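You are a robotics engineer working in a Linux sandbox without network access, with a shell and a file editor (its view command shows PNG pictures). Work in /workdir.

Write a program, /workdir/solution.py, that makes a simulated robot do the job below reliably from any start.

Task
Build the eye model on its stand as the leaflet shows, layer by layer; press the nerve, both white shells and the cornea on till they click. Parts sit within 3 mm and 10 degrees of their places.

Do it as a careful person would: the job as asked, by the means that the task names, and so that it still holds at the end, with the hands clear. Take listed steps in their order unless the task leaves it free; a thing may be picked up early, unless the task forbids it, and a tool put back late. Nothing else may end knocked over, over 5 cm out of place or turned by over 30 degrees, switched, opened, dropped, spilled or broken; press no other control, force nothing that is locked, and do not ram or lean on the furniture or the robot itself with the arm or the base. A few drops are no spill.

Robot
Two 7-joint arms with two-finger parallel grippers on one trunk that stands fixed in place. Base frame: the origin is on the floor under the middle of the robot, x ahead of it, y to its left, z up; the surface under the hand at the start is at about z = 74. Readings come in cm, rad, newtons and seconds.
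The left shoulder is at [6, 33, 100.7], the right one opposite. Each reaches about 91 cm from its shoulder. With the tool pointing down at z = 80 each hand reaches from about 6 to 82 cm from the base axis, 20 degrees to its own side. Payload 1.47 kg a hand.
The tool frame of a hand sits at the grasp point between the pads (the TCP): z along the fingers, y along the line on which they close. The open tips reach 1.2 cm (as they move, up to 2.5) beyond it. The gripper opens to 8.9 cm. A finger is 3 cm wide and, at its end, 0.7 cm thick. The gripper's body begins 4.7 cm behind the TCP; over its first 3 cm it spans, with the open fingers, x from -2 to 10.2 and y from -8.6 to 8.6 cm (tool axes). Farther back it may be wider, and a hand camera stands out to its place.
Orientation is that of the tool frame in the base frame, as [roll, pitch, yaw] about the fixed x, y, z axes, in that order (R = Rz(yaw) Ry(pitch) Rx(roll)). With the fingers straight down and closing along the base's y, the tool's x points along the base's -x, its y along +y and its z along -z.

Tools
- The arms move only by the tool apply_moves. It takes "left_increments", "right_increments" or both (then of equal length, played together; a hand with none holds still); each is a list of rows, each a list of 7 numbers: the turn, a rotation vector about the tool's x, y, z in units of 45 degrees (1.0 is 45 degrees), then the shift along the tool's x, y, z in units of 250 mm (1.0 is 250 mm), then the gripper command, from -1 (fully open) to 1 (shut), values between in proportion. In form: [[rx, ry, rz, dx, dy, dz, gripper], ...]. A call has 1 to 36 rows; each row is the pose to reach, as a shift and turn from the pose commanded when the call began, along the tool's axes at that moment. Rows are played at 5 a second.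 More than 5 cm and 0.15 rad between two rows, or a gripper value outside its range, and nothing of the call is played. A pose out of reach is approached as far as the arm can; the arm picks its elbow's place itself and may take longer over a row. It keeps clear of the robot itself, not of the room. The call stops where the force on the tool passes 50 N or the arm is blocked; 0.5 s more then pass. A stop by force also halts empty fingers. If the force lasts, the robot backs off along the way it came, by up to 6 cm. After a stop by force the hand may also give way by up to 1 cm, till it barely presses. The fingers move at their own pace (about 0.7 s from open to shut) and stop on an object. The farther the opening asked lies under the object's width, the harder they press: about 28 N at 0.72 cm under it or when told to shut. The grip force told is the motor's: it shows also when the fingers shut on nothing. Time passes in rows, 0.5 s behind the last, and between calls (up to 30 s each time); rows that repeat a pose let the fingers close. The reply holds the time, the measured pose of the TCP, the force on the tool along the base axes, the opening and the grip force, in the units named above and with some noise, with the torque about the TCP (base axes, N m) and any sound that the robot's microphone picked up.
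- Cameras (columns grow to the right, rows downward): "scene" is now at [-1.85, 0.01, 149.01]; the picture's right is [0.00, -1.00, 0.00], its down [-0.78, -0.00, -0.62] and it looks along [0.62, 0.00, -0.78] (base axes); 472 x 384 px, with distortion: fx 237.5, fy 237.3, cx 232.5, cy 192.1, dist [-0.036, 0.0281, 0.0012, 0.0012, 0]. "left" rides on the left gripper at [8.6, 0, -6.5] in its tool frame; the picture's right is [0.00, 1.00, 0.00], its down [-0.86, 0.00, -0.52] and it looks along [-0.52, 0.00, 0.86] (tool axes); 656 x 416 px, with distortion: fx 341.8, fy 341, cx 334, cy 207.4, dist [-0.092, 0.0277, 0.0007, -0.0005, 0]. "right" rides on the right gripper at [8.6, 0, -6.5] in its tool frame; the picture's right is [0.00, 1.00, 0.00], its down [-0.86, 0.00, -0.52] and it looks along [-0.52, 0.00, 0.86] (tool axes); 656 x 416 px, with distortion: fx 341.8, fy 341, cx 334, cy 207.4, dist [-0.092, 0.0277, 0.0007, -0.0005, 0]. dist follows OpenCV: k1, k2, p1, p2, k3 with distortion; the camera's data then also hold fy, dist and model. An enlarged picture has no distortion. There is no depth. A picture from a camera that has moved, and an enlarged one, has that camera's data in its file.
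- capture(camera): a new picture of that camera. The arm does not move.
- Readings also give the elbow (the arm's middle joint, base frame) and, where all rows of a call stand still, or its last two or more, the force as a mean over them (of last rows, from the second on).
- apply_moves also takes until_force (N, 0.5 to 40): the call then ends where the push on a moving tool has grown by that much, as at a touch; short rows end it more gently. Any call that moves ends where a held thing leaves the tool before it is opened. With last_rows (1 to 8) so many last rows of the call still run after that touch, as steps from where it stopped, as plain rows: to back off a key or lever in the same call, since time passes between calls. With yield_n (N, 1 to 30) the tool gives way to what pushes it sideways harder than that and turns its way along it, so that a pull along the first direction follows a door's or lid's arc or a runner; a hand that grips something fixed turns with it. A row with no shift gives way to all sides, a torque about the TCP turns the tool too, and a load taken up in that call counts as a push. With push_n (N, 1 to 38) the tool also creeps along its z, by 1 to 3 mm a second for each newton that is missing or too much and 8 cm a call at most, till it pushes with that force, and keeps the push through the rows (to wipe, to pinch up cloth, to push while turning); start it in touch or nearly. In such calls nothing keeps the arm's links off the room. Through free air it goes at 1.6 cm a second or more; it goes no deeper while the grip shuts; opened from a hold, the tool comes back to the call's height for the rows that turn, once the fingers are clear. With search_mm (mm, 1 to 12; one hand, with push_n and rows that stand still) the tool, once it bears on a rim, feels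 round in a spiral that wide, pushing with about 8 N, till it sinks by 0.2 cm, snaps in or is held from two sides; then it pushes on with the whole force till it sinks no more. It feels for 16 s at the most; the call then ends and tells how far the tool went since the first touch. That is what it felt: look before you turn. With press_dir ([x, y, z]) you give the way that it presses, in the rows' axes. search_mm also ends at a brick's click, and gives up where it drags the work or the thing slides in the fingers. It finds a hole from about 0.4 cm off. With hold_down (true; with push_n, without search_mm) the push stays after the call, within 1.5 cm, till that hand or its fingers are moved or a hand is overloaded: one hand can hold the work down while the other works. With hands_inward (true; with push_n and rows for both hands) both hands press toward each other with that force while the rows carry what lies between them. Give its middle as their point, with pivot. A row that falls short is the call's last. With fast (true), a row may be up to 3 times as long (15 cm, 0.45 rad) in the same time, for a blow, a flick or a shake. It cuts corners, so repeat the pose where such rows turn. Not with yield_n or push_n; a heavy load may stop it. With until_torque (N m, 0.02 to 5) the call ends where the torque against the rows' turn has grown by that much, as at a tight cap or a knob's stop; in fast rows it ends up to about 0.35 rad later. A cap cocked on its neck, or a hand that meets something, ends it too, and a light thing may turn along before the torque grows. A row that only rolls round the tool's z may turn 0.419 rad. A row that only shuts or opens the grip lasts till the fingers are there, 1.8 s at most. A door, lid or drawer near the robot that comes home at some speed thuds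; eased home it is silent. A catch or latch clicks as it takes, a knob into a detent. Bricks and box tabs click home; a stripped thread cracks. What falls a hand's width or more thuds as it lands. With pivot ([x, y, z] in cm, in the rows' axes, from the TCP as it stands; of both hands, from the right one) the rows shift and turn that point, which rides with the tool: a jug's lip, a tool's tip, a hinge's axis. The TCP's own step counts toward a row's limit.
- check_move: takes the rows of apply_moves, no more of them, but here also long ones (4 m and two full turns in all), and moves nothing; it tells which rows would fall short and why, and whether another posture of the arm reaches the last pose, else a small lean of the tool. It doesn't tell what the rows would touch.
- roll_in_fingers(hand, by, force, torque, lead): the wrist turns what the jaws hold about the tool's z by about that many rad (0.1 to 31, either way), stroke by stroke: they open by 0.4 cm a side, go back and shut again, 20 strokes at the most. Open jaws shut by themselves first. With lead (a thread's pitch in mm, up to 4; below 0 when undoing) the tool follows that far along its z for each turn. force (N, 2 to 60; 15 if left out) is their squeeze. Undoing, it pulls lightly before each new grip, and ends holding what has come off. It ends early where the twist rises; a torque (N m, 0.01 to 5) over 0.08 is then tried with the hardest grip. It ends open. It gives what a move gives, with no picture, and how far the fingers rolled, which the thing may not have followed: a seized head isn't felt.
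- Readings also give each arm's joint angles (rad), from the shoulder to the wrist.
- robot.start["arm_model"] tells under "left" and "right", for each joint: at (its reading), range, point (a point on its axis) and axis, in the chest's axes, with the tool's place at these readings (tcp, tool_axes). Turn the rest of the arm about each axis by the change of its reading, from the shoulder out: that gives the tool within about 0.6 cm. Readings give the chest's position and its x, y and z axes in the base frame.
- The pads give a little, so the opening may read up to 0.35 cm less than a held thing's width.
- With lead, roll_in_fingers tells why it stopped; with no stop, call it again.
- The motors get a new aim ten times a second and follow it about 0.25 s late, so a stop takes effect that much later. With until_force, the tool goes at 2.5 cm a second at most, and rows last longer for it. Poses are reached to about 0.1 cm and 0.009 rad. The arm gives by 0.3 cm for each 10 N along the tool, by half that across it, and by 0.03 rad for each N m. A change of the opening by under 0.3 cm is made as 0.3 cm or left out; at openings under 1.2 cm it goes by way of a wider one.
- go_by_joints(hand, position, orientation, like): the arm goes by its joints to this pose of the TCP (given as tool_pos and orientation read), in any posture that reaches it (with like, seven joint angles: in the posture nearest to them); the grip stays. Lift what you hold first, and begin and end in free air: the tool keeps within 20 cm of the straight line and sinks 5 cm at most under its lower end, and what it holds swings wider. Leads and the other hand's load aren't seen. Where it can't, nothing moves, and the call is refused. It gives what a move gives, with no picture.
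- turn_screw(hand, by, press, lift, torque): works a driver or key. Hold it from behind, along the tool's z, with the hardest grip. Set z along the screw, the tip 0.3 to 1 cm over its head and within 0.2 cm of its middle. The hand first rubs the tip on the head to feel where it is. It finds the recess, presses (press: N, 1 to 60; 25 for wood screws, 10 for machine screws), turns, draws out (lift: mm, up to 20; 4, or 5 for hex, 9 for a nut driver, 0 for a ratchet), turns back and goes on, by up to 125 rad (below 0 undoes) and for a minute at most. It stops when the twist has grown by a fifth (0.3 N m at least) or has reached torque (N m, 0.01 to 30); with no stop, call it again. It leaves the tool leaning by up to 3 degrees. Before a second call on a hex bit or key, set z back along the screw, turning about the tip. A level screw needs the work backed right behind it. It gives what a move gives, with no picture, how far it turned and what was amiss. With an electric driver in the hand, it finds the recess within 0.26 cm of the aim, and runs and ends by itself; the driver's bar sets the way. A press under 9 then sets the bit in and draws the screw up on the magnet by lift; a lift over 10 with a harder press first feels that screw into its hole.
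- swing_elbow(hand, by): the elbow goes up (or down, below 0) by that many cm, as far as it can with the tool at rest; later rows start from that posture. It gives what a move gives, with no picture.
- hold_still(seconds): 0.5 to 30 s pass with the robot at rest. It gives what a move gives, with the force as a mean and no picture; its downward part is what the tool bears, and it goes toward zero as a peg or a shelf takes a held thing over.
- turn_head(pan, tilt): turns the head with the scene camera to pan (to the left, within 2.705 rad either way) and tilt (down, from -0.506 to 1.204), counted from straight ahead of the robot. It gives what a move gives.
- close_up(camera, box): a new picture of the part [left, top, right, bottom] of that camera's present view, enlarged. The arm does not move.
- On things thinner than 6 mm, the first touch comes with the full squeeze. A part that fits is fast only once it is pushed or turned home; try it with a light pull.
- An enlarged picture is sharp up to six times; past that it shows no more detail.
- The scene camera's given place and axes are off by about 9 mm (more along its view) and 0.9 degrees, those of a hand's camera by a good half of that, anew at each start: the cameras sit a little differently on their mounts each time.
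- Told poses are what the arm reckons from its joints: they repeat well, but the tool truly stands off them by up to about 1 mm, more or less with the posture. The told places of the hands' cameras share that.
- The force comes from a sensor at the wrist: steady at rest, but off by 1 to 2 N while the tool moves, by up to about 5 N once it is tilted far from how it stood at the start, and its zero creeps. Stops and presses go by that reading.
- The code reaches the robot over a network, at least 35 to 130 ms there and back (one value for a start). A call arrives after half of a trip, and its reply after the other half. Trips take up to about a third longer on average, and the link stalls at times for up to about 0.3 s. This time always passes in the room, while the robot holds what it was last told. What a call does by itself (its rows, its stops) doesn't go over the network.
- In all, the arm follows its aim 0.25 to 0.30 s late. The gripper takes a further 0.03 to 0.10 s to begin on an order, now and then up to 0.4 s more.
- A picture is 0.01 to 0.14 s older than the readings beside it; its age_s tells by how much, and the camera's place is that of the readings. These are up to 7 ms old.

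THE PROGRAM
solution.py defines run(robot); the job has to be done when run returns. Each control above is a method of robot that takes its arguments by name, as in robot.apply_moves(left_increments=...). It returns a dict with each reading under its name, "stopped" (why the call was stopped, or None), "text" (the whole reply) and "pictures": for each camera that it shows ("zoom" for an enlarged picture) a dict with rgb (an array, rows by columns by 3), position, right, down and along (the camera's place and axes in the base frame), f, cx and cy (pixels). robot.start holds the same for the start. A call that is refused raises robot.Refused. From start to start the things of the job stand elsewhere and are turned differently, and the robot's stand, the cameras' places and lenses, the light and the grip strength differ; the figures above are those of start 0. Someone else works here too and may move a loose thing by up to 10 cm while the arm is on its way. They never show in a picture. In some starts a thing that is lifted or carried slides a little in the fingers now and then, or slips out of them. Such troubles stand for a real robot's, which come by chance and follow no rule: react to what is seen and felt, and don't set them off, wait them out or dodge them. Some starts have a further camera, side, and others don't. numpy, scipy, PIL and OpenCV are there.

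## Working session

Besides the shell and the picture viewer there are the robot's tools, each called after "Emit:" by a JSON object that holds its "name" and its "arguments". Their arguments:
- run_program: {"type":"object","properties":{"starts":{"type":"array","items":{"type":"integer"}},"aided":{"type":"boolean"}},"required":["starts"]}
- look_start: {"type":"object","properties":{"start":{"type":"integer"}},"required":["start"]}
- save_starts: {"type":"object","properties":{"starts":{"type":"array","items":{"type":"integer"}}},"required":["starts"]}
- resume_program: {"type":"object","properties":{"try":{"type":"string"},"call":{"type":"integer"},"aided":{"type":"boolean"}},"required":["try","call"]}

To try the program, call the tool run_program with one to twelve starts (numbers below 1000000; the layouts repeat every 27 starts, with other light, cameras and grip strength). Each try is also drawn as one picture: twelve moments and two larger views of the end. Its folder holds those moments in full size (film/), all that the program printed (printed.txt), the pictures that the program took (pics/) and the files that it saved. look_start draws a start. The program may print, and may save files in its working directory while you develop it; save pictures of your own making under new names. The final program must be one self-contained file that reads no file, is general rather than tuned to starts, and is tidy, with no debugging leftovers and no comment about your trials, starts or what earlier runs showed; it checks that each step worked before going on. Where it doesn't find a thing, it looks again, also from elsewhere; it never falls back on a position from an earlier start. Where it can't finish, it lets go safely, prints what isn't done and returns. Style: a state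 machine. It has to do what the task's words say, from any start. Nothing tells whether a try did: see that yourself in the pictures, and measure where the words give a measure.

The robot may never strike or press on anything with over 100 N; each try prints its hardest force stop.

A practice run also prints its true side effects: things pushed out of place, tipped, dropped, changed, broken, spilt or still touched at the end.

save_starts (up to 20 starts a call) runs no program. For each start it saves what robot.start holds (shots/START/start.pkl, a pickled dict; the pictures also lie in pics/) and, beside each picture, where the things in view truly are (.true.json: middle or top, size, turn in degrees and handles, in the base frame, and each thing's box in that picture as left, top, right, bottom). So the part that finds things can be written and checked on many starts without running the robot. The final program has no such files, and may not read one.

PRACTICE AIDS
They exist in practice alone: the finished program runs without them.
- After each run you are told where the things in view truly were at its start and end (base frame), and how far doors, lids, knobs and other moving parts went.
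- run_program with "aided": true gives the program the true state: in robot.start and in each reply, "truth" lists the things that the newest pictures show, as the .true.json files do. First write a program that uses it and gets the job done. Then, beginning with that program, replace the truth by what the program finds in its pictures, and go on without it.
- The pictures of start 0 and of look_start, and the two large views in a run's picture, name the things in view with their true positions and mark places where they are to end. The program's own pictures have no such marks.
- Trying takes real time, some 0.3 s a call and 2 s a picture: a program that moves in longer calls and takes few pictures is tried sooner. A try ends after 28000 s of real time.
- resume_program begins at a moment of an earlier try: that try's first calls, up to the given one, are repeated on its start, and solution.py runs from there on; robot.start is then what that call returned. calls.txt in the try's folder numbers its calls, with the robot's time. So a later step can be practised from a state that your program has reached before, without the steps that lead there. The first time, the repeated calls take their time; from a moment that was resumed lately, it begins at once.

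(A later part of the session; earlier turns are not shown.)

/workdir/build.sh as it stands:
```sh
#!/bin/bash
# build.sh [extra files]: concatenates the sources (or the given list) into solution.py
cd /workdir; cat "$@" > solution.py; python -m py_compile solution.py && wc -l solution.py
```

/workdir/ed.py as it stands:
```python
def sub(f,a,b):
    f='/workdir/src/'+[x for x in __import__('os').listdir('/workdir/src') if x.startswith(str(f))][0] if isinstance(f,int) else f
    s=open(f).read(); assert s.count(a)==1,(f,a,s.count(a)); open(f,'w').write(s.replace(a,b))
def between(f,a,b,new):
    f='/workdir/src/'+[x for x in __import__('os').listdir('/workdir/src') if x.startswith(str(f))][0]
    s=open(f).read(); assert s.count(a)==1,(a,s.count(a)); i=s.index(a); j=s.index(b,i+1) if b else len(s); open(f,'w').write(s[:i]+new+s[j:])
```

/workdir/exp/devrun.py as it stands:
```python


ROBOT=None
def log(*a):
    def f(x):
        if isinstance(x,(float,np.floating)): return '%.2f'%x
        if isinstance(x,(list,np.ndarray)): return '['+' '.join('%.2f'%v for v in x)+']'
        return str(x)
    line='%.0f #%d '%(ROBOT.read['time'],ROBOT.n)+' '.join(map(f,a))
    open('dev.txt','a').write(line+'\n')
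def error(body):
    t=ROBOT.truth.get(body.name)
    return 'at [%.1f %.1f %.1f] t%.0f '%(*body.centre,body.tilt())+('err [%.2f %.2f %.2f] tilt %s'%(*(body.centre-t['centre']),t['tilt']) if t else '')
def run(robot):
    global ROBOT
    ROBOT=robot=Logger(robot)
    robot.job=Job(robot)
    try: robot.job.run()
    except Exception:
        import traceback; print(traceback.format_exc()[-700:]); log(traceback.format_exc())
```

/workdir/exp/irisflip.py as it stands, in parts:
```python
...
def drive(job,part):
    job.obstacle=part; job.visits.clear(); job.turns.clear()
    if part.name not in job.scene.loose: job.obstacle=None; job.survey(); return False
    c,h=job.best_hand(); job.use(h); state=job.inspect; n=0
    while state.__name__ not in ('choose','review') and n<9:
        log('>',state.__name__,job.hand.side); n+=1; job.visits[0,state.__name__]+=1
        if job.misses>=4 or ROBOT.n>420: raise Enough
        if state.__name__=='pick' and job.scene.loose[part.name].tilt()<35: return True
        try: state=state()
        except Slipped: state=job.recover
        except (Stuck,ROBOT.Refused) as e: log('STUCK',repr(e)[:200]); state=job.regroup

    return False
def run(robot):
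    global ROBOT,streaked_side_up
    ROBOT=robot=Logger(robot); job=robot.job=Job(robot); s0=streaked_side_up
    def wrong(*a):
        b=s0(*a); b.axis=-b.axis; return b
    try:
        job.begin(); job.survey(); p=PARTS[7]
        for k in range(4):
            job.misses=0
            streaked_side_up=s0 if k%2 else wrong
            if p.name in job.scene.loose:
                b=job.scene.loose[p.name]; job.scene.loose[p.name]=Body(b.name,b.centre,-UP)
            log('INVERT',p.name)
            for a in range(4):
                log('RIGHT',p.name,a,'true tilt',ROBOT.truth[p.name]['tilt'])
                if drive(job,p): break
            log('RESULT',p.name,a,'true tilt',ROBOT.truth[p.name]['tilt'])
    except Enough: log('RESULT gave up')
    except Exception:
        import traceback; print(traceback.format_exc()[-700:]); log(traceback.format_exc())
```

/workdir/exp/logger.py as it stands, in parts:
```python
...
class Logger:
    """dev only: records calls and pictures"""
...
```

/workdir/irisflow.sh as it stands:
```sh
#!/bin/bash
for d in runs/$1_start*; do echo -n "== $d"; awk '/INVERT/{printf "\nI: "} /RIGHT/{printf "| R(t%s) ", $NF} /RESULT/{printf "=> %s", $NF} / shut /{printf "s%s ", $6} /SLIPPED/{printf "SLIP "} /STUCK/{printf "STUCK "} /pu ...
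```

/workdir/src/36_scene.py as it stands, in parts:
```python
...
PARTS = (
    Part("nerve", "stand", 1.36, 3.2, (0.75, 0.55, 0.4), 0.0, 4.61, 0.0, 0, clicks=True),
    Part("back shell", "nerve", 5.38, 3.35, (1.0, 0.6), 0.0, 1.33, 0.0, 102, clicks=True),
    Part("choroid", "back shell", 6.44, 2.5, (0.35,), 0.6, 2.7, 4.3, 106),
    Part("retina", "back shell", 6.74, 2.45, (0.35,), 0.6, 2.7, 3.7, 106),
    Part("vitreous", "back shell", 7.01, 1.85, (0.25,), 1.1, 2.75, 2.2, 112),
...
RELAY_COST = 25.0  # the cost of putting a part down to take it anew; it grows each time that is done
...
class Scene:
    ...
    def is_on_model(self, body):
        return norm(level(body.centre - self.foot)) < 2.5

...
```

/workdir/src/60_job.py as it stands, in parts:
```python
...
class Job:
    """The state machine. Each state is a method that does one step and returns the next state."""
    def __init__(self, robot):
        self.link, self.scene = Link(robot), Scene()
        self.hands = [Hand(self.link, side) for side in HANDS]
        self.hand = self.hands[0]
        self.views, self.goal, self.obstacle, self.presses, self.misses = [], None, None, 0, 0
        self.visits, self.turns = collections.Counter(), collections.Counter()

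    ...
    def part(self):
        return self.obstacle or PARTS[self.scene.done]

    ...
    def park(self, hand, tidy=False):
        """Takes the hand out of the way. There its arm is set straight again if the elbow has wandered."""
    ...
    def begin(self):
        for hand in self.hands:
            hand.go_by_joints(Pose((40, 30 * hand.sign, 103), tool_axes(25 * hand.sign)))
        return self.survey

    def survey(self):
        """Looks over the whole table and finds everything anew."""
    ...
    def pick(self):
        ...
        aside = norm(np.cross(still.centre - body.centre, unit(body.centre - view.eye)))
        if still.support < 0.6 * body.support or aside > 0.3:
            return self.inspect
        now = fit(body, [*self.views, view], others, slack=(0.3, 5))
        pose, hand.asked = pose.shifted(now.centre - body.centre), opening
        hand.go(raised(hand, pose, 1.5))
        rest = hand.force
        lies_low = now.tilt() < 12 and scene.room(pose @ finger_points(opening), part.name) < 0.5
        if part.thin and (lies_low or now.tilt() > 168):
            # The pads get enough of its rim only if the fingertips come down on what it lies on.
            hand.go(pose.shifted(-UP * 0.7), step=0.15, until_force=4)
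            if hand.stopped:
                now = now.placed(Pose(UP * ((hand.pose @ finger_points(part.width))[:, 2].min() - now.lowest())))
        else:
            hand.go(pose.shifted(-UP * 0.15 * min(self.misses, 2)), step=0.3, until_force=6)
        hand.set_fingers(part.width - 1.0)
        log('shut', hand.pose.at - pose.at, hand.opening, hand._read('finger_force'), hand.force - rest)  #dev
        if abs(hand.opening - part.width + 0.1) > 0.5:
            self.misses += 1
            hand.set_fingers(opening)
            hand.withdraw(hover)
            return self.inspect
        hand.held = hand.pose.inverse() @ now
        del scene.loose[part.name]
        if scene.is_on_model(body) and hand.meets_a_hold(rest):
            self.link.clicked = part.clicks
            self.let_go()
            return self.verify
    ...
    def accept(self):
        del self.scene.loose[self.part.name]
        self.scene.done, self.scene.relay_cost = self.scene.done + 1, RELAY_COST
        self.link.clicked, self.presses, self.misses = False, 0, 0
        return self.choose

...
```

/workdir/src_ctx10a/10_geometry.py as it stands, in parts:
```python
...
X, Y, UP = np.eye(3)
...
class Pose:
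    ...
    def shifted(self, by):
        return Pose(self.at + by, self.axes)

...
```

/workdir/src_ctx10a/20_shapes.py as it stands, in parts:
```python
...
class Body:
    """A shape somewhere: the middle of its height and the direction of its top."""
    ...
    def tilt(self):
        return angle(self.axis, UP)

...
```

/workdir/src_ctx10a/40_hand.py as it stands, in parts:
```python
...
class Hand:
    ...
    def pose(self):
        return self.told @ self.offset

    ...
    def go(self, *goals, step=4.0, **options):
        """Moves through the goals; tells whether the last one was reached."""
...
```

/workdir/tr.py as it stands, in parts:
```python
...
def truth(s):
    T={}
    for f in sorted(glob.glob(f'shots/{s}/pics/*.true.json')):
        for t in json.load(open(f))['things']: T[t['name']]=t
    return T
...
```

Emit:
{"name": "run_program", "arguments": {"starts": [1013,1022,1023], "aided": true}}

```text
start 1013: the program ran to its end; ended at 339 s after 211 calls; force stops 0; side effects: none; picture: runs/036_start1013/film.png
truly, at the start (base frame, cm): model stand middle [58.1, 1.0, 75.2], turned 112.0 degrees; choroid cup middle [59.1, 15.1, 75.8], turned 87.0 degrees; retina cup middle [75.9, -9.8, 76.2], turned -72.0 degrees; vitreous body middle [66.7, -14.6, 76.3], turned -102.0 degrees; model lens middle [60.5, -12.2, 76.0], turned -90.0 degrees; ciliary ring middle [59.8, 23.2, 75.3], turned 161.0 degrees; iris disc middle [68.3, 17.0, 75.8], turned -83.0 degrees; optic nerve middle [68.5, 28.2, 75.6], turned -71.0 degrees; back sclera shell middle [76.5, 29.7, 76.5], turned -20.0 degrees; front sclera shell middle [76.6, -25.2, 75.8], turned 169.0 degrees; cornea middle [58.3, -20.7, 75.5], turned 110.0 degrees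; right model board middle [66.7, -16.7, 74.8], turned -90.0 degrees; left model board middle [68.8, 21.6, 74.9], turned -83.0 degrees; orange t-shirt middle [65.2, 48.7, 76.8], its own corners (two of the hem, then the upper outer ends) [[58.9, 50.5, 74.2], [61.7, 41.8, 74.2], [64.8, 39.1, 74.1], [60.8, 57.0, 74.1]], the middle of its top edge [75.1, 46.6, 74.2], 20% lying open
truly, at the end (base frame, cm): model stand middle [58.1, 1.0, 75.2], turned 112.0 degrees; choroid cup middle [59.1, 15.1, 75.8], turned 88.0 degrees; retina cup middle [75.9, -9.8, 76.2], turned -72.0 degrees; vitreous body middle [66.7, -14.6, 76.3], turned -102.0 degrees; model lens middle [60.5, -12.2, 76.0], turned -90.0 degrees; ciliary ring middle [59.8, 23.2, 75.3], turned 161.0 degrees; iris disc middle [52.2, 25.2, 74.2], turned -174.0 degrees; back sclera shell middle [76.5, 29.7, 76.5], turned -20.0 degrees; front sclera shell middle [76.6, -25.2, 75.8], turned 169.0 degrees; left model board middle [68.8, 21.6, 74.9], turned -83.0 degrees; orange t-shirt middle [65.2, 48.7, 76.8], its own corners (two of the hem, then the upper outer ends) [[58.9, 50.5, 74.2], [61.7, 41.8, 74.2], [64.8, 39.1, 74.1], [60.8, 57.0, 74.1]], the middle of its top edge [75.1, 46.6, 74.2], 20% lying open; right model board middle [66.7, -16.7, 74.8], turned -90.0 degrees

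start 1022: the program ran to its end; ended at 312 s after 161 calls; force stops 0; side effects: none; picture: runs/036_start1022/film.png
truly, at the start (base frame, cm): model stand middle [50.6, 8.3, 75.2], turned -154.0 degrees; choroid cup middle [63.5, 22.4, 76.2], turned 173.0 degrees; retina cup middle [65.4, -6.4, 76.2], turned -155.0 degrees; vitreous body middle [56.7, -7.9, 76.2], turned -88.0 degrees; model lens middle [51.0, -8.1, 76.0], turned -88.0 degrees; ciliary ring middle [51.2, 35.0, 75.4], turned 91.0 degrees; iris disc middle [54.3, 23.6, 75.8], turned -101.0 degrees; optic nerve middle [55.8, 33.5, 75.6], turned -124.0 degrees; back sclera shell middle [64.1, 29.8, 76.5], turned 75.0 degrees; front sclera shell middle [65.1, -20.7, 75.9], turned 80.0 degrees; cornea middle [47.5, -17.4, 75.3], turned 106.0 degrees; left model board middle [56.1, 27.8, 74.9], turned -101.0 degrees; right model board middle [57.4, -12.4, 74.8], turned -88.0 degrees; orange t-shirt middle [55.2, 53.7, 76.8], its own corners (two of the hem, then the upper outer ends) [[48.9, 55.5, 74.2], [51.7, 46.8, 74.2], [54.8, 44.1, 74.1], [50.8, 61.9, 74.1]], the middle of its top edge [65.1, 51.6, 74.2], 20% lying open
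truly, at the end (base frame, cm): model stand middle [50.6, 8.3, 75.2], turned -154.0 degrees; choroid cup middle [63.5, 22.4, 76.2], turned 173.0 degrees; retina cup middle [65.4, -6.4, 76.2], turned -155.0 degrees; vitreous body middle [56.7, -7.9, 76.2], turned -88.0 degrees; model lens middle [51.0, -8.1, 76.0], turned -88.0 degrees; ciliary ring middle [51.2, 35.0, 75.4], turned 91.0 degrees; iris disc middle [40.6, 2.0, 74.2], turned -108.0 degrees; optic nerve middle [55.8, 33.5, 75.6], turned -124.0 degrees; back sclera shell middle [64.1, 29.8, 76.5], turned 75.0 degrees; front sclera shell middle [65.1, -20.7, 75.9], turned 80.0 degrees; cornea middle [47.5, -17.4, 75.3], turned 106.0 degrees; right model board middle [57.4, -12.4, 74.8], turned -88.0 degrees; orange t-shirt middle [55.2, 53.7, 76.8], its own corners (two of the hem, then the upper outer ends) [[48.9, 55.5, 74.2], [51.7, 46.8, 74.2], [54.8, 44.1, 74.1], [50.8, 61.9, 74.1]], the middle of its top edge [65.1, 51.6, 74.2], 20% lying open; left model board middle [56.1, 27.8, 74.9], turned -101.0 degrees; eye model leaflet middle [83.9, 4.7, 87.3], turned -83.0 degrees

start 1023: the program ran to its end; ended at 291 s after 166 calls; force stops 0; side effects: none; picture: runs/036_start1023/film.png
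truly, at the start (base frame, cm): model stand middle [61.5, 3.2, 75.2], turned 84.0 degrees; choroid cup middle [77.1, 12.9, 75.8], turned 141.0 degrees; retina cup middle [67.4, -11.3, 76.4], turned -178.0 degrees; vitreous body middle [56.1, -23.0, 75.7], turned 75.0 degrees; model lens middle [60.5, -12.2, 76.0], turned -90.0 degrees; ciliary ring middle [62.2, 24.0, 75.3], turned -91.0 degrees; iris disc middle [65.7, 15.3, 75.8], turned -91.0 degrees; optic nerve middle [66.1, 19.5, 75.6], turned 41.0 degrees; back sclera shell middle [72.7, 30.1, 75.8], turned 57.0 degrees; front sclera shell middle [70.3, -24.7, 76.1], turned -97.0 degrees; cornea middle [63.2, -16.9, 75.5], turned 178.0 degrees; left model board middle [66.7, 19.8, 74.9], turned -91.0 degrees; orange t-shirt middle [65.2, 48.7, 76.8], its own corners (two of the hem, then the upper outer ends) [[58.9, 50.5, 74.2], [61.7, 41.8, 74.2], [64.8, 39.1, 74.1], [60.8, 57.0, 74.1]], the middle of its top edge [75.1, 46.6, 74.2], 20% lying open; right model board middle [66.7, -16.7, 74.8], turned -90.0 degrees
truly, at the end (base frame, cm): model stand middle [61.5, 3.2, 75.2], turned 84.0 degrees; choroid cup middle [77.1, 12.9, 75.8], turned 140.0 degrees; retina cup middle [67.4, -11.3, 76.4], turned -178.0 degrees; vitreous body middle [56.1, -23.0, 75.7], turned 75.0 degrees; model lens middle [60.5, -12.2, 76.0], turned -90.0 degrees; ciliary ring middle [62.2, 24.0, 75.3], turned -91.0 degrees; iris disc middle [48.0, -5.7, 74.2], turned -140.0 degrees; optic nerve middle [66.1, 19.6, 75.6], turned 41.0 degrees; back sclera shell middle [72.7, 30.1, 75.8], turned 57.0 degrees; front sclera shell middle [70.3, -24.7, 76.1], turned -97.0 degrees; cornea middle [63.2, -16.9, 75.5], turned 178.0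 degrees; right model board middle [66.7, -16.7, 74.8], turned -90.0 degrees; left model board middle [66.7, 19.8, 74.9], turned -91.0 degrees; orange t-shirt middle [65.2, 48.7, 76.8], its own corners (two of the hem, then the upper outer ends) [[58.9, 50.5, 74.2], [61.7, 41.8, 74.2], [64.8, 39.1, 74.1], [60.8, 57.0, 74.1]], the middle of its top edge [75.1, 46.6, 74.2], 20% lying open
```

```bash
cd /workdir; ./irisflow.sh 036
```

```text
== runs/036_start1013
I: | R(t0) i(-1.00,t0) s-0.25 put(z0.35 d0.21) | R(t90) i(-0.01,t90) s-0.04 put(z0.77 d0.23) | R(t142) i(1.00,t142) => 142
I: | R(t142) i(-1.00,t142) s-0.21 put(z0.21 d0.65) | R(t0) i(1.00,t0) => 0
I: | R(t0) i(-1.00,t0) s-0.07 put(z0.28 d0.68) | R(t90) i(0.00,t90) s-0.01 put(z0.90 d0.22) | R(t155) i(1.00,t155) => 155
I: | R(t155) i(-1.00,t155) s-0.18 put(z0.28 d0.75) | R(t90) i(0.01,t90) s-0.05 put(z0.90 d0.14) | R(t0) i(1.00,t0) => 0

== runs/036_start1022
I: | R(t0) i(-1.00,t0) s-0.23 put(z0.24 d0.13) | R(t180) i(1.00,t180) => 180
I: | R(t180) i(-1.00,t180) s-0.27 put(z0.27 d0.58) | R(t0) i(1.00,t0) => 0
I: | R(t0) i(-1.00,t0) s-0.22 put(z0.20 d0.40) | R(t100) i(1.00,t100) => 100
I: | R(t100) i(-1.00,t100) s-0.28 put(z0.29 d0.42) | R(t0) i(1.00,t0) => 0

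== runs/036_start1023
I: | R(t0) i(-1.00,t0) s-0.18 put(z0.29 d0.82) | R(t100) i(1.00,t100) => 100
I: | R(t100) i(-1.00,t100) s-0.26 put(z0.24 d0.47) | R(t0) i(1.00,t0) => 0
I: | R(t0) i(-1.00,t0) s-0.13 put(z0.23 d0.54) | R(t105) i(1.00,t105) => 105
I: | R(t105) i(-1.00,t105) s-0.16 put(z0.22 d0.50) | R(t90) i(0.00,t90) s0.02 put(z0.90 d0.11) | R(t0) i(1.00,t0) => 0
```

```bash
cd /workdir && python - <<'E'
s=open('/workdir/exp/irisflip.py').read()
s=s[:s.index('def run(robot)')].replace("job.misses>=4 or ROBOT.n>420","job.misses>=4")+'''def run(robot):
    global ROBOT,streaked_side_up
    ROBOT=robot=Logger(robot); job=robot.job=Job(robot); s0=streaked_side_up
    onmodel=MODE(robot.start)
    def wrong(*a):
        b=s0(*a); b.axis=-b.axis; return b
    try:
        job.begin(); job.survey(); p=PARTS[7]; streaked_side_up=wrong
        b=job.scene.loose[p.name]; job.scene.loose[p.name]=Body(b.name,b.centre,-UP)
        for a in range(4):
            if drive(job,p): break
        log('RESULT',p.name,a,'true tilt',ROBOT.truth[p.name]['tilt'],'onmodel',onmodel)
        if not onmodel: streaked_side_up=s0
        v0=job.verify
        def verify():
            global streaked_side_up
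            if job.scene.done==7: streaked_side_up=s0
            return v0()
        job.verify=verify; job.obstacle=None; job.visits.clear(); job.turns.clear(); job.scene.relay_cost=RELAY_COST; job.misses=0
        job.park(job.hand); job.begin=job.survey
        job.run()
    except Enough: log('RESULT gave up')
    except Exception:
        import traceback; print(traceback.format_exc()[-700:]); log(traceback.format_exc())
def MODE(st):
    return [t for t in st['truth'] if t['name']=='model stand'][0]['centre'][0]>55
'''
open('/workdir/exp/irisend.py','w').write(s)
E
./build.sh src/*.py exp/logger.py exp/devrun.py exp/irisend.py; cat flow.sh
```

```text
2045 solution.py
#!/bin/bash
for d in runs/$1_start*; do echo -n "${d#runs/}: "; grep -E ' > |DROPPED|SLIPPED' $d/dev.txt | awk '{if($3==">")printf "%s ",substr($4,1,3); else if($3=="DROPPED") printf "[%s] ",$4; else printf "!"}' | sed 's/cho ins pic car ali low ver acc/./g; s/cho ins pic car ali low pre ver acc/P/g; s/cho ins pic car rel/R/g; s/rec sur rev/S/g'; echo; done
```

Emit:
{"name": "run_program", "arguments": {"starts": [1018,1020,1023], "aided": true}}

```text
start 1018: the program ran to its end; ended at 825 s after 645 calls; force stops 0; side effects: none; picture: runs/037_start1018/film.png
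truly, at the start (base frame, cm): model stand middle [60.0, 12.2, 75.2], turned -111.0 degrees; choroid cup middle [76.1, 23.5, 76.2], turned -6.0 degrees; retina cup middle [75.8, -9.1, 76.2], turned -94.0 degrees; vitreous body middle [68.3, -4.8, 76.2], turned -93.0 degrees; model lens middle [62.6, -4.5, 76.0], turned -93.0 degrees; ciliary ring middle [59.7, 34.6, 75.3], turned 62.0 degrees; iris disc middle [66.2, 26.9, 75.8], turned -91.0 degrees; optic nerve middle [59.7, 29.5, 75.6], turned -127.0 degrees; back sclera shell middle [69.0, 37.9, 76.5], turned 90.0 degrees; front sclera shell middle [66.6, -14.6, 76.2], turned 178.0 degrees; cornea middle [59.1, -12.0, 75.5], turned -148.0 degrees; right model board middle [68.5, -9.4, 74.8], turned -93.0 degrees; left model board middle [67.3, 31.4, 74.9], turned -91.0 degrees
truly, at the end (base frame, cm): model stand middle [60.0, 12.2, 75.2], turned -111.0 degrees; choroid cup middle [60.0, 12.2, 81.8], turned -13.0 degrees; retina cup middle [60.1, 12.2, 82.1], turned -81.0 degrees; vitreous body middle [60.1, 12.2, 82.4], turned -76.0 degrees; model lens middle [60.1, 12.2, 84.0], turned -78.0 degrees; ciliary ring middle [60.0, 12.2, 84.2], turned 51.0 degrees; iris disc middle [60.0, 12.2, 84.7], turned 36.0 degrees; optic nerve middle [60.0, 12.2, 77.7], turned -177.0 degrees; back sclera shell middle [60.0, 12.2, 81.1], turned 65.0 degrees; front sclera shell middle [66.6, -14.6, 76.2], turned 178.0 degrees; cornea middle [59.1, -12.0, 75.5], turned -148.0 degrees; orange t-shirt middle [65.2, 58.7, 76.8], its own corners (two of the hem, then the upper outer ends) [[58.9, 60.5, 74.2], [61.7, 51.8, 74.2], [64.8, 49.1, 74.1], [60.8, 67.0, 74.1]], the middle of its top edge [75.1, 56.6, 74.2], 20%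 lying open; left model board middle [67.3, 31.4, 74.9], turned -91.0 degrees
Not done: the iris isn't in place; the front shell isn't in place; the cornea isn't in place.

start 1020: the program ran to its end; ended at 698 s after 568 calls; force stops 0; side effects: none; picture: runs/037_start1020/film.png
truly, at the start (base frame, cm): model stand middle [49.9, 2.4, 75.2], turned 96.0 degrees; choroid cup middle [46.2, 21.5, 75.8], turned -118.0 degrees; retina cup middle [65.4, -13.7, 76.2], turned 19.0 degrees; vitreous body middle [59.0, -14.1, 76.2], turned 175.0 degrees; model lens middle [50.5, -12.2, 76.0], turned -90.0 degrees; ciliary ring middle [46.9, 13.8, 75.1], turned 168.0 degrees; iris disc middle [55.4, 16.7, 75.8], turned -94.0 degrees; optic nerve middle [48.7, 27.3, 75.6], turned 5.0 degrees; back sclera shell middle [61.3, 27.5, 76.5], turned 44.0 degrees; front sclera shell middle [66.6, -25.6, 75.8], turned 10.0 degrees; cornea middle [52.9, -7.5, 75.2], turned 119.0 degrees; left model board middle [56.7, 21.1, 74.9], turned -94.0 degrees; orange t-shirt middle [55.2, 48.7, 76.8], its own corners (two of the hem, then the upper outer ends) [[48.9, 50.5, 74.2], [51.7, 41.8, 74.2], [54.8, 39.1, 74.1], [50.8, 56.9, 74.1]], the middle of its top edge [65.1, 46.6, 74.2], 20% lying open; right model board middle [56.7, -16.7, 74.8], turned -90.0 degrees; eye model leaflet middle [81.7, 13.9, 87.3], turned -98.0 degrees
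truly, at the end (base frame, cm): model stand middle [49.9, 2.4, 75.2], turned 96.0 degrees; choroid cup middle [49.9, 2.4, 81.8], turned -133.0 degrees; retina cup middle [49.9, 2.4, 82.1], turned 39.0 degrees; vitreous body middle [49.9, 2.4, 82.4], turned -165.0 degrees; model lens middle [50.0, 2.4, 84.0], turned -87.0 degrees; ciliary ring middle [50.0, 2.4, 84.2], turned 155.0 degrees; iris disc middle [50.0, 2.3, 84.7], turned 158.0 degrees; optic nerve middle [49.9, 2.4, 77.7], turned -146.0 degrees; back sclera shell middle [49.9, 2.4, 81.1], turned 9.0 degrees; front sclera shell middle [49.9, 2.4, 84.1], turned 44.0 degrees; cornea middle [49.9, 2.4, 85.8], turned 11.0 degrees; orange t-shirt middle [55.2, 48.7, 76.8], its own corners (two of the hem, then the upper outer ends) [[48.9, 50.5, 74.2], [51.7, 41.8, 74.2], [54.8, 39.1, 74.1], [50.8, 56.9, 74.1]], the middle of its top edge [65.1, 46.6, 74.2], 20% lying open; left model board middle [56.7, 21.1, 74.9], turned -94.0 degrees; right model board middle [56.7, -16.7, 74.8], turned -90.0 degrees
The eye model is built.

start 1023: the program ran to its end; ended at 936 s after 721 calls; force stops 0; side effects: none; picture: runs/037_start1023/film.png
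truly, at the start (base frame, cm): model stand middle [61.5, 3.2, 75.2], turned 84.0 degrees; choroid cup middle [77.1, 12.9, 75.8], turned 141.0 degrees; retina cup middle [67.4, -11.3, 76.4], turned -178.0 degrees; vitreous body middle [56.1, -23.0, 75.7], turned 75.0 degrees; model lens middle [60.5, -12.2, 76.0], turned -90.0 degrees; ciliary ring middle [62.2, 24.0, 75.3], turned -91.0 degrees; iris disc middle [65.7, 15.3, 75.8], turned -91.0 degrees; optic nerve middle [66.1, 19.5, 75.6], turned 41.0 degrees; back sclera shell middle [72.7, 30.1, 75.8], turned 57.0 degrees; front sclera shell middle [70.3, -24.7, 76.1], turned -97.0 degrees; cornea middle [63.2, -16.9, 75.5], turned 178.0 degrees; left model board middle [66.7, 19.8, 74.9], turned -91.0 degrees; orange t-shirt middle [65.2, 48.7, 76.8], its own corners (two of the hem, then the upper outer ends) [[58.9, 50.5, 74.2], [61.7, 41.8, 74.2], [64.8, 39.1, 74.1], [60.8, 57.0, 74.1]], the middle of its top edge [75.1, 46.6, 74.2], 20% lying open; right model board middle [66.7, -16.7, 74.8], turned -90.0 degrees
truly, at the end (base frame, cm): model stand middle [61.5, 3.2, 75.2], turned 84.0 degrees; choroid cup middle [61.4, 3.1, 81.8], turned 72.0 degrees; retina cup middle [61.4, 3.1, 82.1], turned -155.0 degrees; vitreous body middle [61.4, 3.1, 82.4], turned 34.0 degrees; model lens middle [61.8, 3.4, 84.1], turned -66.0 degrees; ciliary ring middle [61.8, 3.4, 84.2], turned -99.0 degrees; iris disc middle [61.8, 3.4, 84.8], turned -116.0 degrees; optic nerve middle [61.5, 3.2, 77.7], turned -149.0 degrees; back sclera shell middle [61.5, 3.2, 81.1], turned -12.0 degrees; front sclera shell middle [70.3, -24.7, 76.1], turned -97.0 degrees; cornea middle [63.2, -16.9, 75.5], turned 178.0 degrees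; orange t-shirt middle [65.2, 48.7, 76.8], its own corners (two of the hem, then the upper outer ends) [[58.9, 50.5, 74.2], [61.7, 41.8, 74.2], [64.8, 39.1, 74.1], [60.8, 57.0, 74.1]], the middle of its top edge [75.1, 46.6, 74.2], 20% lying open
Not done: the iris isn't in place; the front shell isn't in place; the cornea isn't in place.
```

```bash
cd /workdir && ./flow.sh 037; for s in 1018 1023; do echo == $s; awk '/chosen iris/{f=1} f' runs/037_start$s/dev.txt | grep -vE "found|track|boards| model |guide" | cut -c1-175 | head -70; done
```

```text
037_start1018: ins pic car rel ins pic sur rev R P P . . . . . cho ins pic car ali low ver pic ins ver pic ins ver pic ins ver pic ins ver pic ins ver pic ins ver pic ins ver pic ins ver pic ins ver 
037_start1020: ins pic car rel ins pic sur rev P P . . . . . R R . P P cho 
037_start1023: ins pic car rel ins pic car rel ins pic sur rev R P P . . R cho ins pic car rec !sur rev ver acc . . . cho ins pic car ali low ver pic ins ver pic ins ver pic ins ver pic ins ver pic ins ver pic rec !ver pic ins ver pic ins ver pic ins 
== 1018
495 #400 chosen iris 2.34
495 #400 > inspect left
503 #406 inspect iris [-0.00 -0.03 1.00] 0.83 0.83 at [51.0 31.2 74.3] t2 err [0.04 -0.14 0.14] tilt 180
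503 #406 > pick left
507 #409 grasp 17.70 [0.10 0.00 2.33] [-0.00 -0.00 -1.00] [0.00 0.03 -1.00] 93.31 4.20 [0.14 0.21 -0.09 2.31 -0.02 0.62 -1.50]
507 #410 still [0.03 -0.08 0.06] 0.86
515 #413 shut [0.03 -0.06 -0.13] 2.86 27.40 [-1.00 0.30 2.60]
516 #414 > carry left
516 #415 held [0.04 0.00 2.20] [-0.04 0.01 -1.00] along -0.17 0.91 0.24 2.86
519 #418 place 3.58 0.41 [0.03 0.02 -1.00] 41.88 [-0.01 -0.08 3.56] [0.27 0.40 0.13 1.71 -0.09 1.01 -2.35]
519 #418 > align left
519 #419 held [0.04 -0.00 2.20] [-0.04 -0.00 -1.00] along -0.00 0.90 0.90 2.86
522 #423 held [0.04 -0.00 2.20] [-0.04 -0.01 -1.00] along -0.01 0.91 0.91 2.86
523 #424 > lower left
526 #426 lowered [0.02 0.04 0.03] [0.20 0.20 -0.10] False
526 #426 seated [0.02 0.04 0.03] 0.03 False
528 #428 > verify left
532 #436 verify iris [-0.00 -0.05 0.13] 3.26 0.67 0.67 at [60.0 12.1 84.9] t3 err [0.01 -0.13 0.19] tilt 180
532 #436 > pick left
541 #439 grasp 63.12 [-1.59 -0.00 2.35] [-0.96 0.01 0.29] [-0.47 -0.81 -0.34] 59.26 4.20 [-0.20 0.96 0.29 1.16 0.79 1.74 -2.20]
541 #440 still [0.08 0.15 -0.01] 0.78
549 #443 shut [0.02 0.02 -0.69] 3.43 27.90 [0.20 -0.10 -0.10]
551 #445 > inspect left
557 #451 inspect iris [0.03 0.05 -1.00] 0.67 0.47 at [60.0 12.1 84.9] t177 err [-0.07 -0.14 0.22] tilt 180
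557 #451 > verify left
564 #459 verify iris [0.03 -0.09 0.16] 2.95 0.67 0.67 at [60.0 12.0 84.9] t3 err [-0.06 -0.17 0.22] tilt 180
564 #459 > pick left
574 #462 grasp 63.12 [-1.59 0.00 2.35] [-0.96 0.01 0.29] [-0.47 -0.81 -0.34] 59.29 4.20 [-0.21 0.96 0.31 1.16 0.77 1.73 -2.19]
574 #463 still [0.05 0.14 -0.05] 0.76
581 #466 shut [-0.00 -0.03 -0.65] 3.43 27.40 [0.20 -0.70 0.00]
584 #468 > inspect left
590 #474 inspect iris [0.03 0.05 -1.00] 0.67 0.47 at [60.1 12.0 84.9] t177 err [-0.05 -0.15 0.17] tilt 180
590 #474 > verify left
596 #482 verify iris [0.06 -0.09 0.14] 3.40 0.69 0.68 at [60.1 12.0 84.9] t3 err [-0.03 -0.15 0.19] tilt 180
596 #482 > pick left
606 #485 grasp 63.12 [-1.59 -0.00 2.35] [-0.96 -0.00 0.29] [-0.47 -0.81 -0.34] 59.28 4.20 [-0.20 0.97 0.29 1.13 0.78 1.75 -2.19]
606 #486 still [0.05 0.13 -0.02] 0.77
614 #489 shut [0.01 -0.03 -0.77] 3.43 27.30 [-0.30 0.00 -0.30]
616 #491 > inspect left
622 #497 inspect iris [0.02 0.04 -1.00] 0.71 0.50 at [60.0 12.0 84.9] t177 err [-0.06 -0.17 0.21] tilt 180
622 #497 > verify left
628 #505 verify iris [0.05 -0.08 0.12] 2.88 0.69 0.69 at [60.1 12.1 84.9] t3 err [-0.04 -0.14 0.19] tilt 180
628 #505 > pick left
638 #508 grasp 63.12 [-1.59 0.00 2.35] [-0.96 -0.01 0.30] [-0.47 -0.81 -0.34] 59.27 4.20 [-0.21 0.97 0.31 1.15 0.77 1.74 -2.19]
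638 #509 still [0.05 0.11 -0.02] 0.78
646 #512 shut [-0.00 -0.00 -0.69] 3.43 27.50 [-0.10 -0.20 0.20]
648 #514 > inspect left
654 #520 inspect iris [0.03 0.04 -1.00] 0.69 0.49 at [60.1 12.0 84.9] t177 err [-0.04 -0.16 0.19] tilt 180
654 #520 > verify left
661 #528 verify iris [0.05 -0.07 0.10] 2.75 0.70 0.69 at [60.0 12.0 84.9] t3 err [-0.05 -0.16 0.16] tilt 180
661 #528 > pick left
671 #531 grasp 63.12 [-1.59 -0.00 2.35] [-0.95 -0.00 0.30] [-0.47 -0.81 -0.34] 59.28 4.20 [-0.21 0.97 0.32 1.14 0.76 1.74 -2.18]
671 #532 still [0.10 0.15 0.02] 0.78
678 #535 shut [0.03 -0.07 -0.76] 3.43 27.30 [-0.20 -0.30 0.00]
681 #537 > inspect left
686 #543 inspect iris [0.03 0.04 -1.00] 0.70 0.50 at [60.1 12.0 84.9] t177 err [-0.01 -0.17 0.19] tilt 180
686 #543 > verify left
692 #551 verify iris [0.06 -0.11 0.12] 2.86 0.70 0.70 at [60.1 12.0 84.9] t3 err [-0.03 -0.17 0.18] tilt 180
692 #551 > pick left
702 #554 grasp 63.12 [-1.59 0.00 2.35] [-0.96 -0.01 0.29] [-0.47 -0.81 -0.34] 59.29 4.20 [-0.23 0.96 0.34 1.16 0.75 1.72 -2.19]
702 #555 still [0.08 0.12 -0.02] 0.79
709 #558 shut [0.02 -0.02 -0.74] 3.43 27.60 [-0.30 0.10 -0.10]
712 #560 > inspect left
718 #566 inspect iris [0.03 0.03 -1.00] 0.71 0.50 at [60.0 12.0 84.9] t177 err [-0.07 -0.16 0.20] tilt 180
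718 #566 > verify left
724 #574 verify iris [0.04 -0.07 0.09] 3.14 0.70 0.70 at [60.0 12.1 84.9] t3 err [-0.06 -0.14 0.16] tilt 180
724 #574 > pick left
733 #577 grasp 63.12 [-1.59 0.00 2.35] [-0.96 -0.00 0.29] [-0.47 -0.81 -0.34] 59.26 4.20 [-0.23 0.97 0.35 1.15 0.74 1.73 -2.18]
733 #578 still [0.07 0.12 0.01] 0.77
741 #581 shut [-0.04 0.06 -0.70] 3.43 27.30 [0.10 0.00 0.20]
== 1023
630 #488 chosen iris 2.14
630 #488 > inspect right
636 #494 inspect iris [-0.02 0.00 1.00] 0.81 0.80 at [44.7 -1.2 74.3] t1 err [-0.04 -0.02 0.09] tilt 180
636 #494 > pick right
640 #497 grasp 2.21 [0.00 0.00 2.33] [-0.00 0.00 -1.00] [0.02 -0.00 -1.00] 39.98 4.20 [0.61 0.34 0.08 2.13 -0.07 0.66 -2.39]
640 #498 still [-0.12 -0.06 0.05] 0.83
647 #501 shut [-0.02 0.01 -0.04] 2.68 27.30 [-0.60 0.70 2.70]
648 #502 > carry right
648 #503 held [-0.04 0.01 2.28] [-0.02 -0.01 -1.00] along -0.07 0.96 0.60 2.68
651 #506 place 2.80 0.33 [0.02 -0.01 -1.00] 43.49 [0.05 0.05 3.47] [0.54 0.74 0.08 1.16 -0.07 1.24 -2.36]
651 #506 > align right
651 #507 held [-0.04 0.01 2.28] [-0.02 -0.00 -1.00] along -0.01 0.96 0.96 2.68
654 #511 held [-0.04 0.01 2.27] [-0.02 -0.00 -1.00] along -0.01 0.95 0.95 2.68
655 #512 > lower right
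658 #514 lowered [-0.01 0.05 -0.01] [-0.40 0.10 -0.10] False
658 #514 seated [-0.01 0.05 -0.01] -0.01 False
660 #516 > verify right
664 #524 verify iris [0.05 0.08 0.04] 1.67 0.76 0.75 at [61.5 3.2 84.7] t2 err [-0.12 -0.03 0.05] tilt 180
664 #524 > pick right
673 #527 grasp 75.93 [1.59 -0.00 2.35] [0.93 0.02 0.36] [0.66 -0.66 -0.34] 100.06 4.20 [1.24 0.95 -0.48 1.26 -0.85 1.32 -1.09]
673 #528 still [0.01 -0.01 -0.16] 0.88
681 #531 shut [0.01 0.02 -0.68] 3.47 27.10 [-0.20 -0.40 0.00]
683 #533 > inspect right
689 #539 inspect iris [0.03 -0.00 -1.00] 0.79 0.55 at [61.5 3.3 84.8] t179 err [-0.10 -0.04 0.06] tilt 180
689 #539 > verify right
695 #547 verify iris [0.08 0.16 0.08] 1.56 0.78 0.78 at [61.5 3.3 84.8] t2 err [-0.09 -0.04 0.09] tilt 180
695 #547 > pick right
704 #550 grasp 63.93 [1.59 -0.00 2.35] [0.93 0.02 0.36] [0.66 -0.66 -0.34] 100.07 4.20 [1.26 0.96 -0.52 1.26 -0.82 1.30 -1.10]
704 #551 still [-0.02 -0.03 -0.06] 0.48
712 #554 shut [0.03 -0.01 -0.73] 3.47 27.30 [-0.20 0.00 0.20]
714 #556 > inspect right
720 #562 inspect iris [0.03 0.00 -1.00] 0.77 0.54 at [61.6 3.3 84.8] t178 err [-0.02 -0.07 0.07] tilt 180
720 #562 > verify right
726 #570 verify iris [0.17 0.20 -0.01] 1.87 0.76 0.76 at [61.6 3.3 84.7] t2 err [-0.02 -0.11 -0.02] tilt 180
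726 #570 > pick right
735 #573 grasp 87.93 [1.59 0.00 2.35] [0.93 0.02 0.37] [0.66 -0.66 -0.34] 100.04 4.20 [1.27 0.97 -0.55 1.26 -0.80 1.29 -1.10]
735 #574 still [0.01 0.00 -0.08] 0.87
742 #577 shut [0.02 0.02 -0.65] 3.47 27.40 [0.40 0.20 0.10]
746 #579 > inspect right
751 #585 inspect iris [0.03 0.00 -1.00] 0.77 0.54 at [61.6 3.3 84.8] t178 err [-0.12 -0.06 0.06] tilt 179
751 #585 > verify right
757 #593 verify iris [0.17 0.25 0.08] 1.42 0.77 0.77 at [61.6 3.3 84.8] t1 err [-0.11 -0.06 0.08] tilt 179
757 #593 > pick right
765 #596 grasp 64.23 [1.59 0.00 2.35] [0.94 0.02 0.35] [0.66 -0.66 -0.34] 100.06 4.20 [1.30 0.99 -0.59 1.25 -0.76 1.29 -1.12]
765 #597 still [-0.01 -0.03 -0.17] 0.89
773 #600 shut [0.00 -0.01 -0.67] 3.47 26.80 [0.00 -0.10 0.00]
775 #602 > inspect right
781 #608 inspect iris [0.03 0.03 -1.00] 0.75 0.53 at [61.7 3.3 84.8] t177 err [0.00 -0.08 0.09] tilt 178
781 #608 > verify right
787 #616 verify iris [0.24 0.27 0.07] 2.42 0.76 0.76 at [61.7 3.4 84.8] t2 err [-0.04 -0.04 0.07] tilt 178
787 #616 > pick right
796 #619 grasp 65.73 [1.59 -0.00 2.35] [0.94 0.04 0.34] [0.66 -0.66 -0.34] 100.02 4.20 [1.31 0.99 -0.60 1.26 -0.76 1.27 -1.12]
796 #620 still [0.02 -0.00 -0.12] 0.90
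804 #623 shut [0.00 0.01 -0.67] 3.47 27.30 [-0.20 0.20 -0.10]
806 #625 > inspect right
812 #631 inspect iris [0.03 0.02 -1.00] 0.80 0.56 at [61.8 3.4 84.8] t178 err [-0.04 -0.08 0.08] tilt 179
812 #631 > verify right
818 #639 verify iris [0.32 0.36 0.12] 2.26 0.77 0.77 at [61.7 3.4 84.8] t2 err [-0.05 -0.05 0.12] tilt 179
818 #639 > pick right
826 #642 grasp 67.33 [1.59 -0.00 2.35] [0.94 0.04 0.35] [0.66 -0.66 -0.34] 100.00 3.50 [1.32 1.00 -0.63 1.25 -0.72 1.27 -1.15]
826 #643 still [0.02 -0.01 -0.05] 0.58
833 #646 shut [0.03 0.01 -0.31] 2.95 11.60 [-0.20 -0.10 1.00]
839 #647  pull [0.10 0.10 0.40] [60.60 4.63 86.94]
840 #648  pull [0.20 -0.10 0.10] [60.62 4.59 87.02]
841 #649  pull [0.00 -0.30 -0.30] [60.59 4.62 87.11]
842 #650  pull [0.20 -0.40 -0.20] [60.60 4.62 87.13]
843 #651  pull [0.30 0.30 0.00] [60.64 4.63 87.25]
844 #652  pull [0.30 0.40 0.00] [60.62 4.63 87.38]
845 #653 > recover right
845 #653 SLIPPED [61.74 3.45 85.39] 1.93
```

```bash
cd /workdir && python - <<'E'
from ed import *
sub(60,'''        if part.thin and (lies_low or now.tilt() > 168):
''','''        if part.thin and (lies_low or now.tilt() > 168) and not scene.is_on_model(body):
''')
sub(60,"hand.go(pose.shifted(-UP * 0.15 * min(self.misses, 2)), step=0.3, until_force=6)","hand.go(pose.shifted(-UP * self.deeper), step=0.3, until_force=6)")
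sub(60,'''        if abs(hand.opening - part.width + 0.1) > 0.5:
            self.misses += 1
''','''        excess = hand.opening - part.width + 0.1
        if abs(excess) > 0.5:
            self.deeper = np.clip(self.deeper + (0.15 if excess < 0 else -0.1), -0.2, 0.3)
''')
sub(60,"self.views, self.goal, self.obstacle, self.presses, self.misses = [], None, None, 0, 0","self.views, self.goal, self.obstacle, self.presses, self.deeper = [], None, None, 0, 0.0")
sub(60,"self.link.clicked, self.presses, self.misses = False, 0, 0","self.link.clicked, self.presses, self.deeper = False, 0, 0.0")
E
sed -i 's/if job.misses>=4: raise Enough/pass/; s/job.misses=0/job.deeper=0/' exp/irisend.py; grep -n misses exp/irisend.py src/*.py; cat mkresume.py | head -60; grep -n "#436 \|#435 \|#428 " runs/037_start1018/dev.txt; sed -n '1,3p' runs/037_start1018/calls.txt | cut -c1-200
```

```text
"""mkresume.py run:n ... -> exp/resume.py, a dev harness that carries on from logged states"""
from dev import *
import base64,zlib,json
def plain(x):
    if isinstance(x,np.ndarray): return x.tolist()
    if isinstance(x,np.generic): return x.item()
    if isinstance(x,dict): return {k:plain(v) for k,v in x.items()}
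    if isinstance(x,(list,tuple)): return [plain(v) for v in x]
    return x
cases=[]
for a in sys.argv[1:]:
    run,n,first=a.split(':'); n=int(n); E=entries(run); st=next(E)['reply']
    for e in E:
        if e['n']==n: rd=e['read']
        if e['n']==n+1: break
    start={k:st[k] for k in('chest position','arm_model')}; start['pictures']={h:{k:v for k,v in st['pictures'][h].items() if k!='rgb'} for h in HANDS}
    from t22 import wides,scene_of
    W=[v for v in wides(run,0,36) if v.wide]
    for v in W:
        m,w,_,_=e['state']['left' if v.eye[1]>0 else 'right']; v.camera.white=w; v.camera.mount=Pose(*m)
    S=scene_of(e['state']); S.chart(W[:4]); maps=base64.b64encode(zlib.compress(np.array([S.heights*8,S.bare,S.in_front],np.uint8).tobytes())).decode()
    cases.append(plain(dict(first=first,maps=maps,key=list(rd['left_tool_pos'])+list(rd['right_tool_pos']),start=start,state=e['state'])))
open('exp/resume.py','w').write('CASES='+repr(cases)+'''
def run(robot):
    global ROBOT
    ROBOT=robot=Logger(robot); now=robot.start
    c=min(CASES,key=lambda c:norm(vec(*c['key'])-vec(*now['left_tool_pos'],*now['right_tool_pos'])))
    for p in c['start']['pictures'].values():
        p['rgb']=np.zeros((416,656,3),np.uint8)
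        for k in('position','right','down','along'): p[k]=vec(*p[k])
    robot.start={**now,**c['start']}; job=robot.job=Job(robot); s=c['state']; S=job.scene; mk=lambda b:b and Body(*b)
    S.foot,S.done,S.table=vec(*s['foot']),s['done'],s['table']; S.loose={b[0]:mk(b) for b in s['loose']}; S.boards=[(Pose(a,x),f) for a,x,f in s['boards']]
    job.hand=job.hands[HANDS.index(s['side'])]
    for h in job.hands:
        m,w,held,off=s[h.side]; h.camera.white=vec(*w); h.camera.mount=Pose(*m); h.offset=Pose(*off); h.camera.calibrated=True; h.held=mk(held); h.asked=2*h.held.shape.radius-1 if held else WIDEST
    import zlib,base64; M=np.frombuffer(zlib.decompress(base64.b64decode(c['maps'])),np.uint8).reshape(3,*MAP.shape[:2]); S.heights,S.bare,S.in_front=M[0]/8,M[1]>0,M[2]>0
    job.begin=getattr(job,c['first']); accept=job.accept
    def stop():
        nxt=accept()
        return nxt if S.done<=s["done"] else None
    job.accept=stop
    try: job.run()
    except Exception:
        import traceback; print(traceback.format_exc()[-700:]); log(traceback.format_exc())
''')
266:528 #428 > verify left
267:532 #436 track [0.06 0.02 0.00] 0.70
268:532 #436 verify iris [-0.00 -0.05 0.13] 3.26 0.67 0.67 at [60.0 12.1 84.9] t3 err [0.01 -0.13 0.19] tilt 180
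269:532 #436 > pick left
1 2.1 s go_by_joints
2 3.9 s go_by_joints
3 4.0 s check_move
```

```bash
cd /workdir && python mkresume.py 037_start1018:428:verify 037_start1023:516:verify 2>&1 | tail -3; ./build.sh src/*.py exp/logger.py exp/devrun.py exp/resume.py
```

```text
2027 solution.py
```

Emit:
{"name": "resume_program", "arguments": {"try": "037_start1018", "call": 428, "aided": true}}

```text
start 1018: the program ran to its end; ended at 667 s after 113 calls; force stops 0; side effects: none; picture: runs/038_start1018/film.png
truly, at the start (base frame, cm): model stand middle [60.0, 12.2, 75.2], turned -111.0 degrees; choroid cup middle [76.1, 23.5, 76.2], turned -6.0 degrees; retina cup middle [75.8, -9.1, 76.2], turned -94.0 degrees; vitreous body middle [68.3, -4.8, 76.2], turned -93.0 degrees; model lens middle [62.6, -4.5, 76.0], turned -93.0 degrees; ciliary ring middle [59.7, 34.6, 75.3], turned 62.0 degrees; iris disc middle [66.2, 26.9, 75.8], turned -91.0 degrees; optic nerve middle [59.7, 29.5, 75.6], turned -127.0 degrees; back sclera shell middle [69.0, 37.9, 76.5], turned 90.0 degrees; front sclera shell middle [66.6, -14.6, 76.2], turned 178.0 degrees; cornea middle [59.1, -12.0, 75.5], turned -148.0 degrees; right model board middle [68.5, -9.4, 74.8], turned -93.0 degrees; left model board middle [67.3, 31.4, 74.9], turned -91.0 degrees
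truly, at the end (base frame, cm): model stand middle [60.0, 12.2, 75.2], turned -111.0 degrees; choroid cup middle [60.0, 12.3, 81.8], turned -14.0 degrees; retina cup middle [60.1, 12.3, 82.1], turned -80.0 degrees; vitreous body middle [60.1, 12.3, 82.4], turned -75.0 degrees; model lens middle [60.1, 12.3, 84.0], turned -78.0 degrees; ciliary ring middle [60.1, 12.2, 84.2], turned 52.0 degrees; iris disc middle [60.1, 12.2, 84.7], turned 150.0 degrees; optic nerve middle [60.0, 12.2, 77.7], turned -177.0 degrees; back sclera shell middle [60.0, 12.2, 81.1], turned 65.0 degrees; front sclera shell middle [66.6, -14.6, 76.2], turned 178.0 degrees; cornea middle [59.1, -12.0, 75.5], turned -148.0 degrees; orange t-shirt middle [65.2, 58.7, 76.8], its own corners (two of the hem, then the upper outer ends) [[58.9, 60.5, 74.2], [61.7, 51.8, 74.2], [64.8, 49.1, 74.1], [60.8, 67.0, 74.1]], the middle of its top edge [75.1, 56.6, 74.2], 20% lying open; left model board middle [67.3, 31.4, 74.9], turned -91.0 degrees
Not done: the front shell isn't in place; the cornea isn't in place.
```

Emit:
{"name": "resume_program", "arguments": {"try": "037_start1023", "call": 516, "aided": true}}

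```text
start 1023: the program ran to its end; ended at 1034 s after 283 calls; force stops 0; side effects: none; picture: runs/039_start1023/film.png
truly, at the start (base frame, cm): model stand middle [61.5, 3.2, 75.2], turned 84.0 degrees; choroid cup middle [77.1, 12.9, 75.8], turned 141.0 degrees; retina cup middle [67.4, -11.3, 76.4], turned -178.0 degrees; vitreous body middle [56.1, -23.0, 75.7], turned 75.0 degrees; model lens middle [60.5, -12.2, 76.0], turned -90.0 degrees; ciliary ring middle [62.2, 24.0, 75.3], turned -91.0 degrees; iris disc middle [65.7, 15.3, 75.8], turned -91.0 degrees; optic nerve middle [66.1, 19.5, 75.6], turned 41.0 degrees; back sclera shell middle [72.7, 30.1, 75.8], turned 57.0 degrees; front sclera shell middle [70.3, -24.7, 76.1], turned -97.0 degrees; cornea middle [63.2, -16.9, 75.5], turned 178.0 degrees; left model board middle [66.7, 19.8, 74.9], turned -91.0 degrees; orange t-shirt middle [65.2, 48.7, 76.8], its own corners (two of the hem, then the upper outer ends) [[58.9, 50.5, 74.2], [61.7, 41.8, 74.2], [64.8, 39.1, 74.1], [60.8, 57.0, 74.1]], the middle of its top edge [75.1, 46.6, 74.2], 20% lying open; right model board middle [66.7, -16.7, 74.8], turned -90.0 degrees
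truly, at the end (base frame, cm): model stand middle [61.5, 3.2, 75.2], turned 84.0 degrees; choroid cup middle [61.5, 3.1, 81.8], turned 73.0 degrees; retina cup middle [61.5, 3.1, 82.1], turned -152.0 degrees; vitreous body middle [61.6, 3.1, 82.4], turned 39.0 degrees; model lens middle [61.5, 3.1, 84.0], turned 85.0 degrees; ciliary ring middle [61.6, 3.1, 84.2], turned 42.0 degrees; iris disc middle [61.6, 3.1, 84.7], turned 129.0 degrees; optic nerve middle [61.5, 3.2, 77.7], turned -149.0 degrees; back sclera shell middle [61.5, 3.2, 81.1], turned -12.0 degrees; front sclera shell middle [70.3, -24.7, 76.1], turned -97.0 degrees; cornea middle [63.2, -16.9, 75.5], turned 178.0 degrees; orange t-shirt middle [65.2, 48.7, 76.8], its own corners (two of the hem, then the upper outer ends) [[58.9, 50.5, 74.2], [61.7, 41.8, 74.2], [64.8, 39.1, 74.1], [60.8, 57.0, 74.1]], the middle of its top edge [75.1, 46.6, 74.2], 20% lying open
Not done: the front shell isn't in place; the cornea isn't in place.
```

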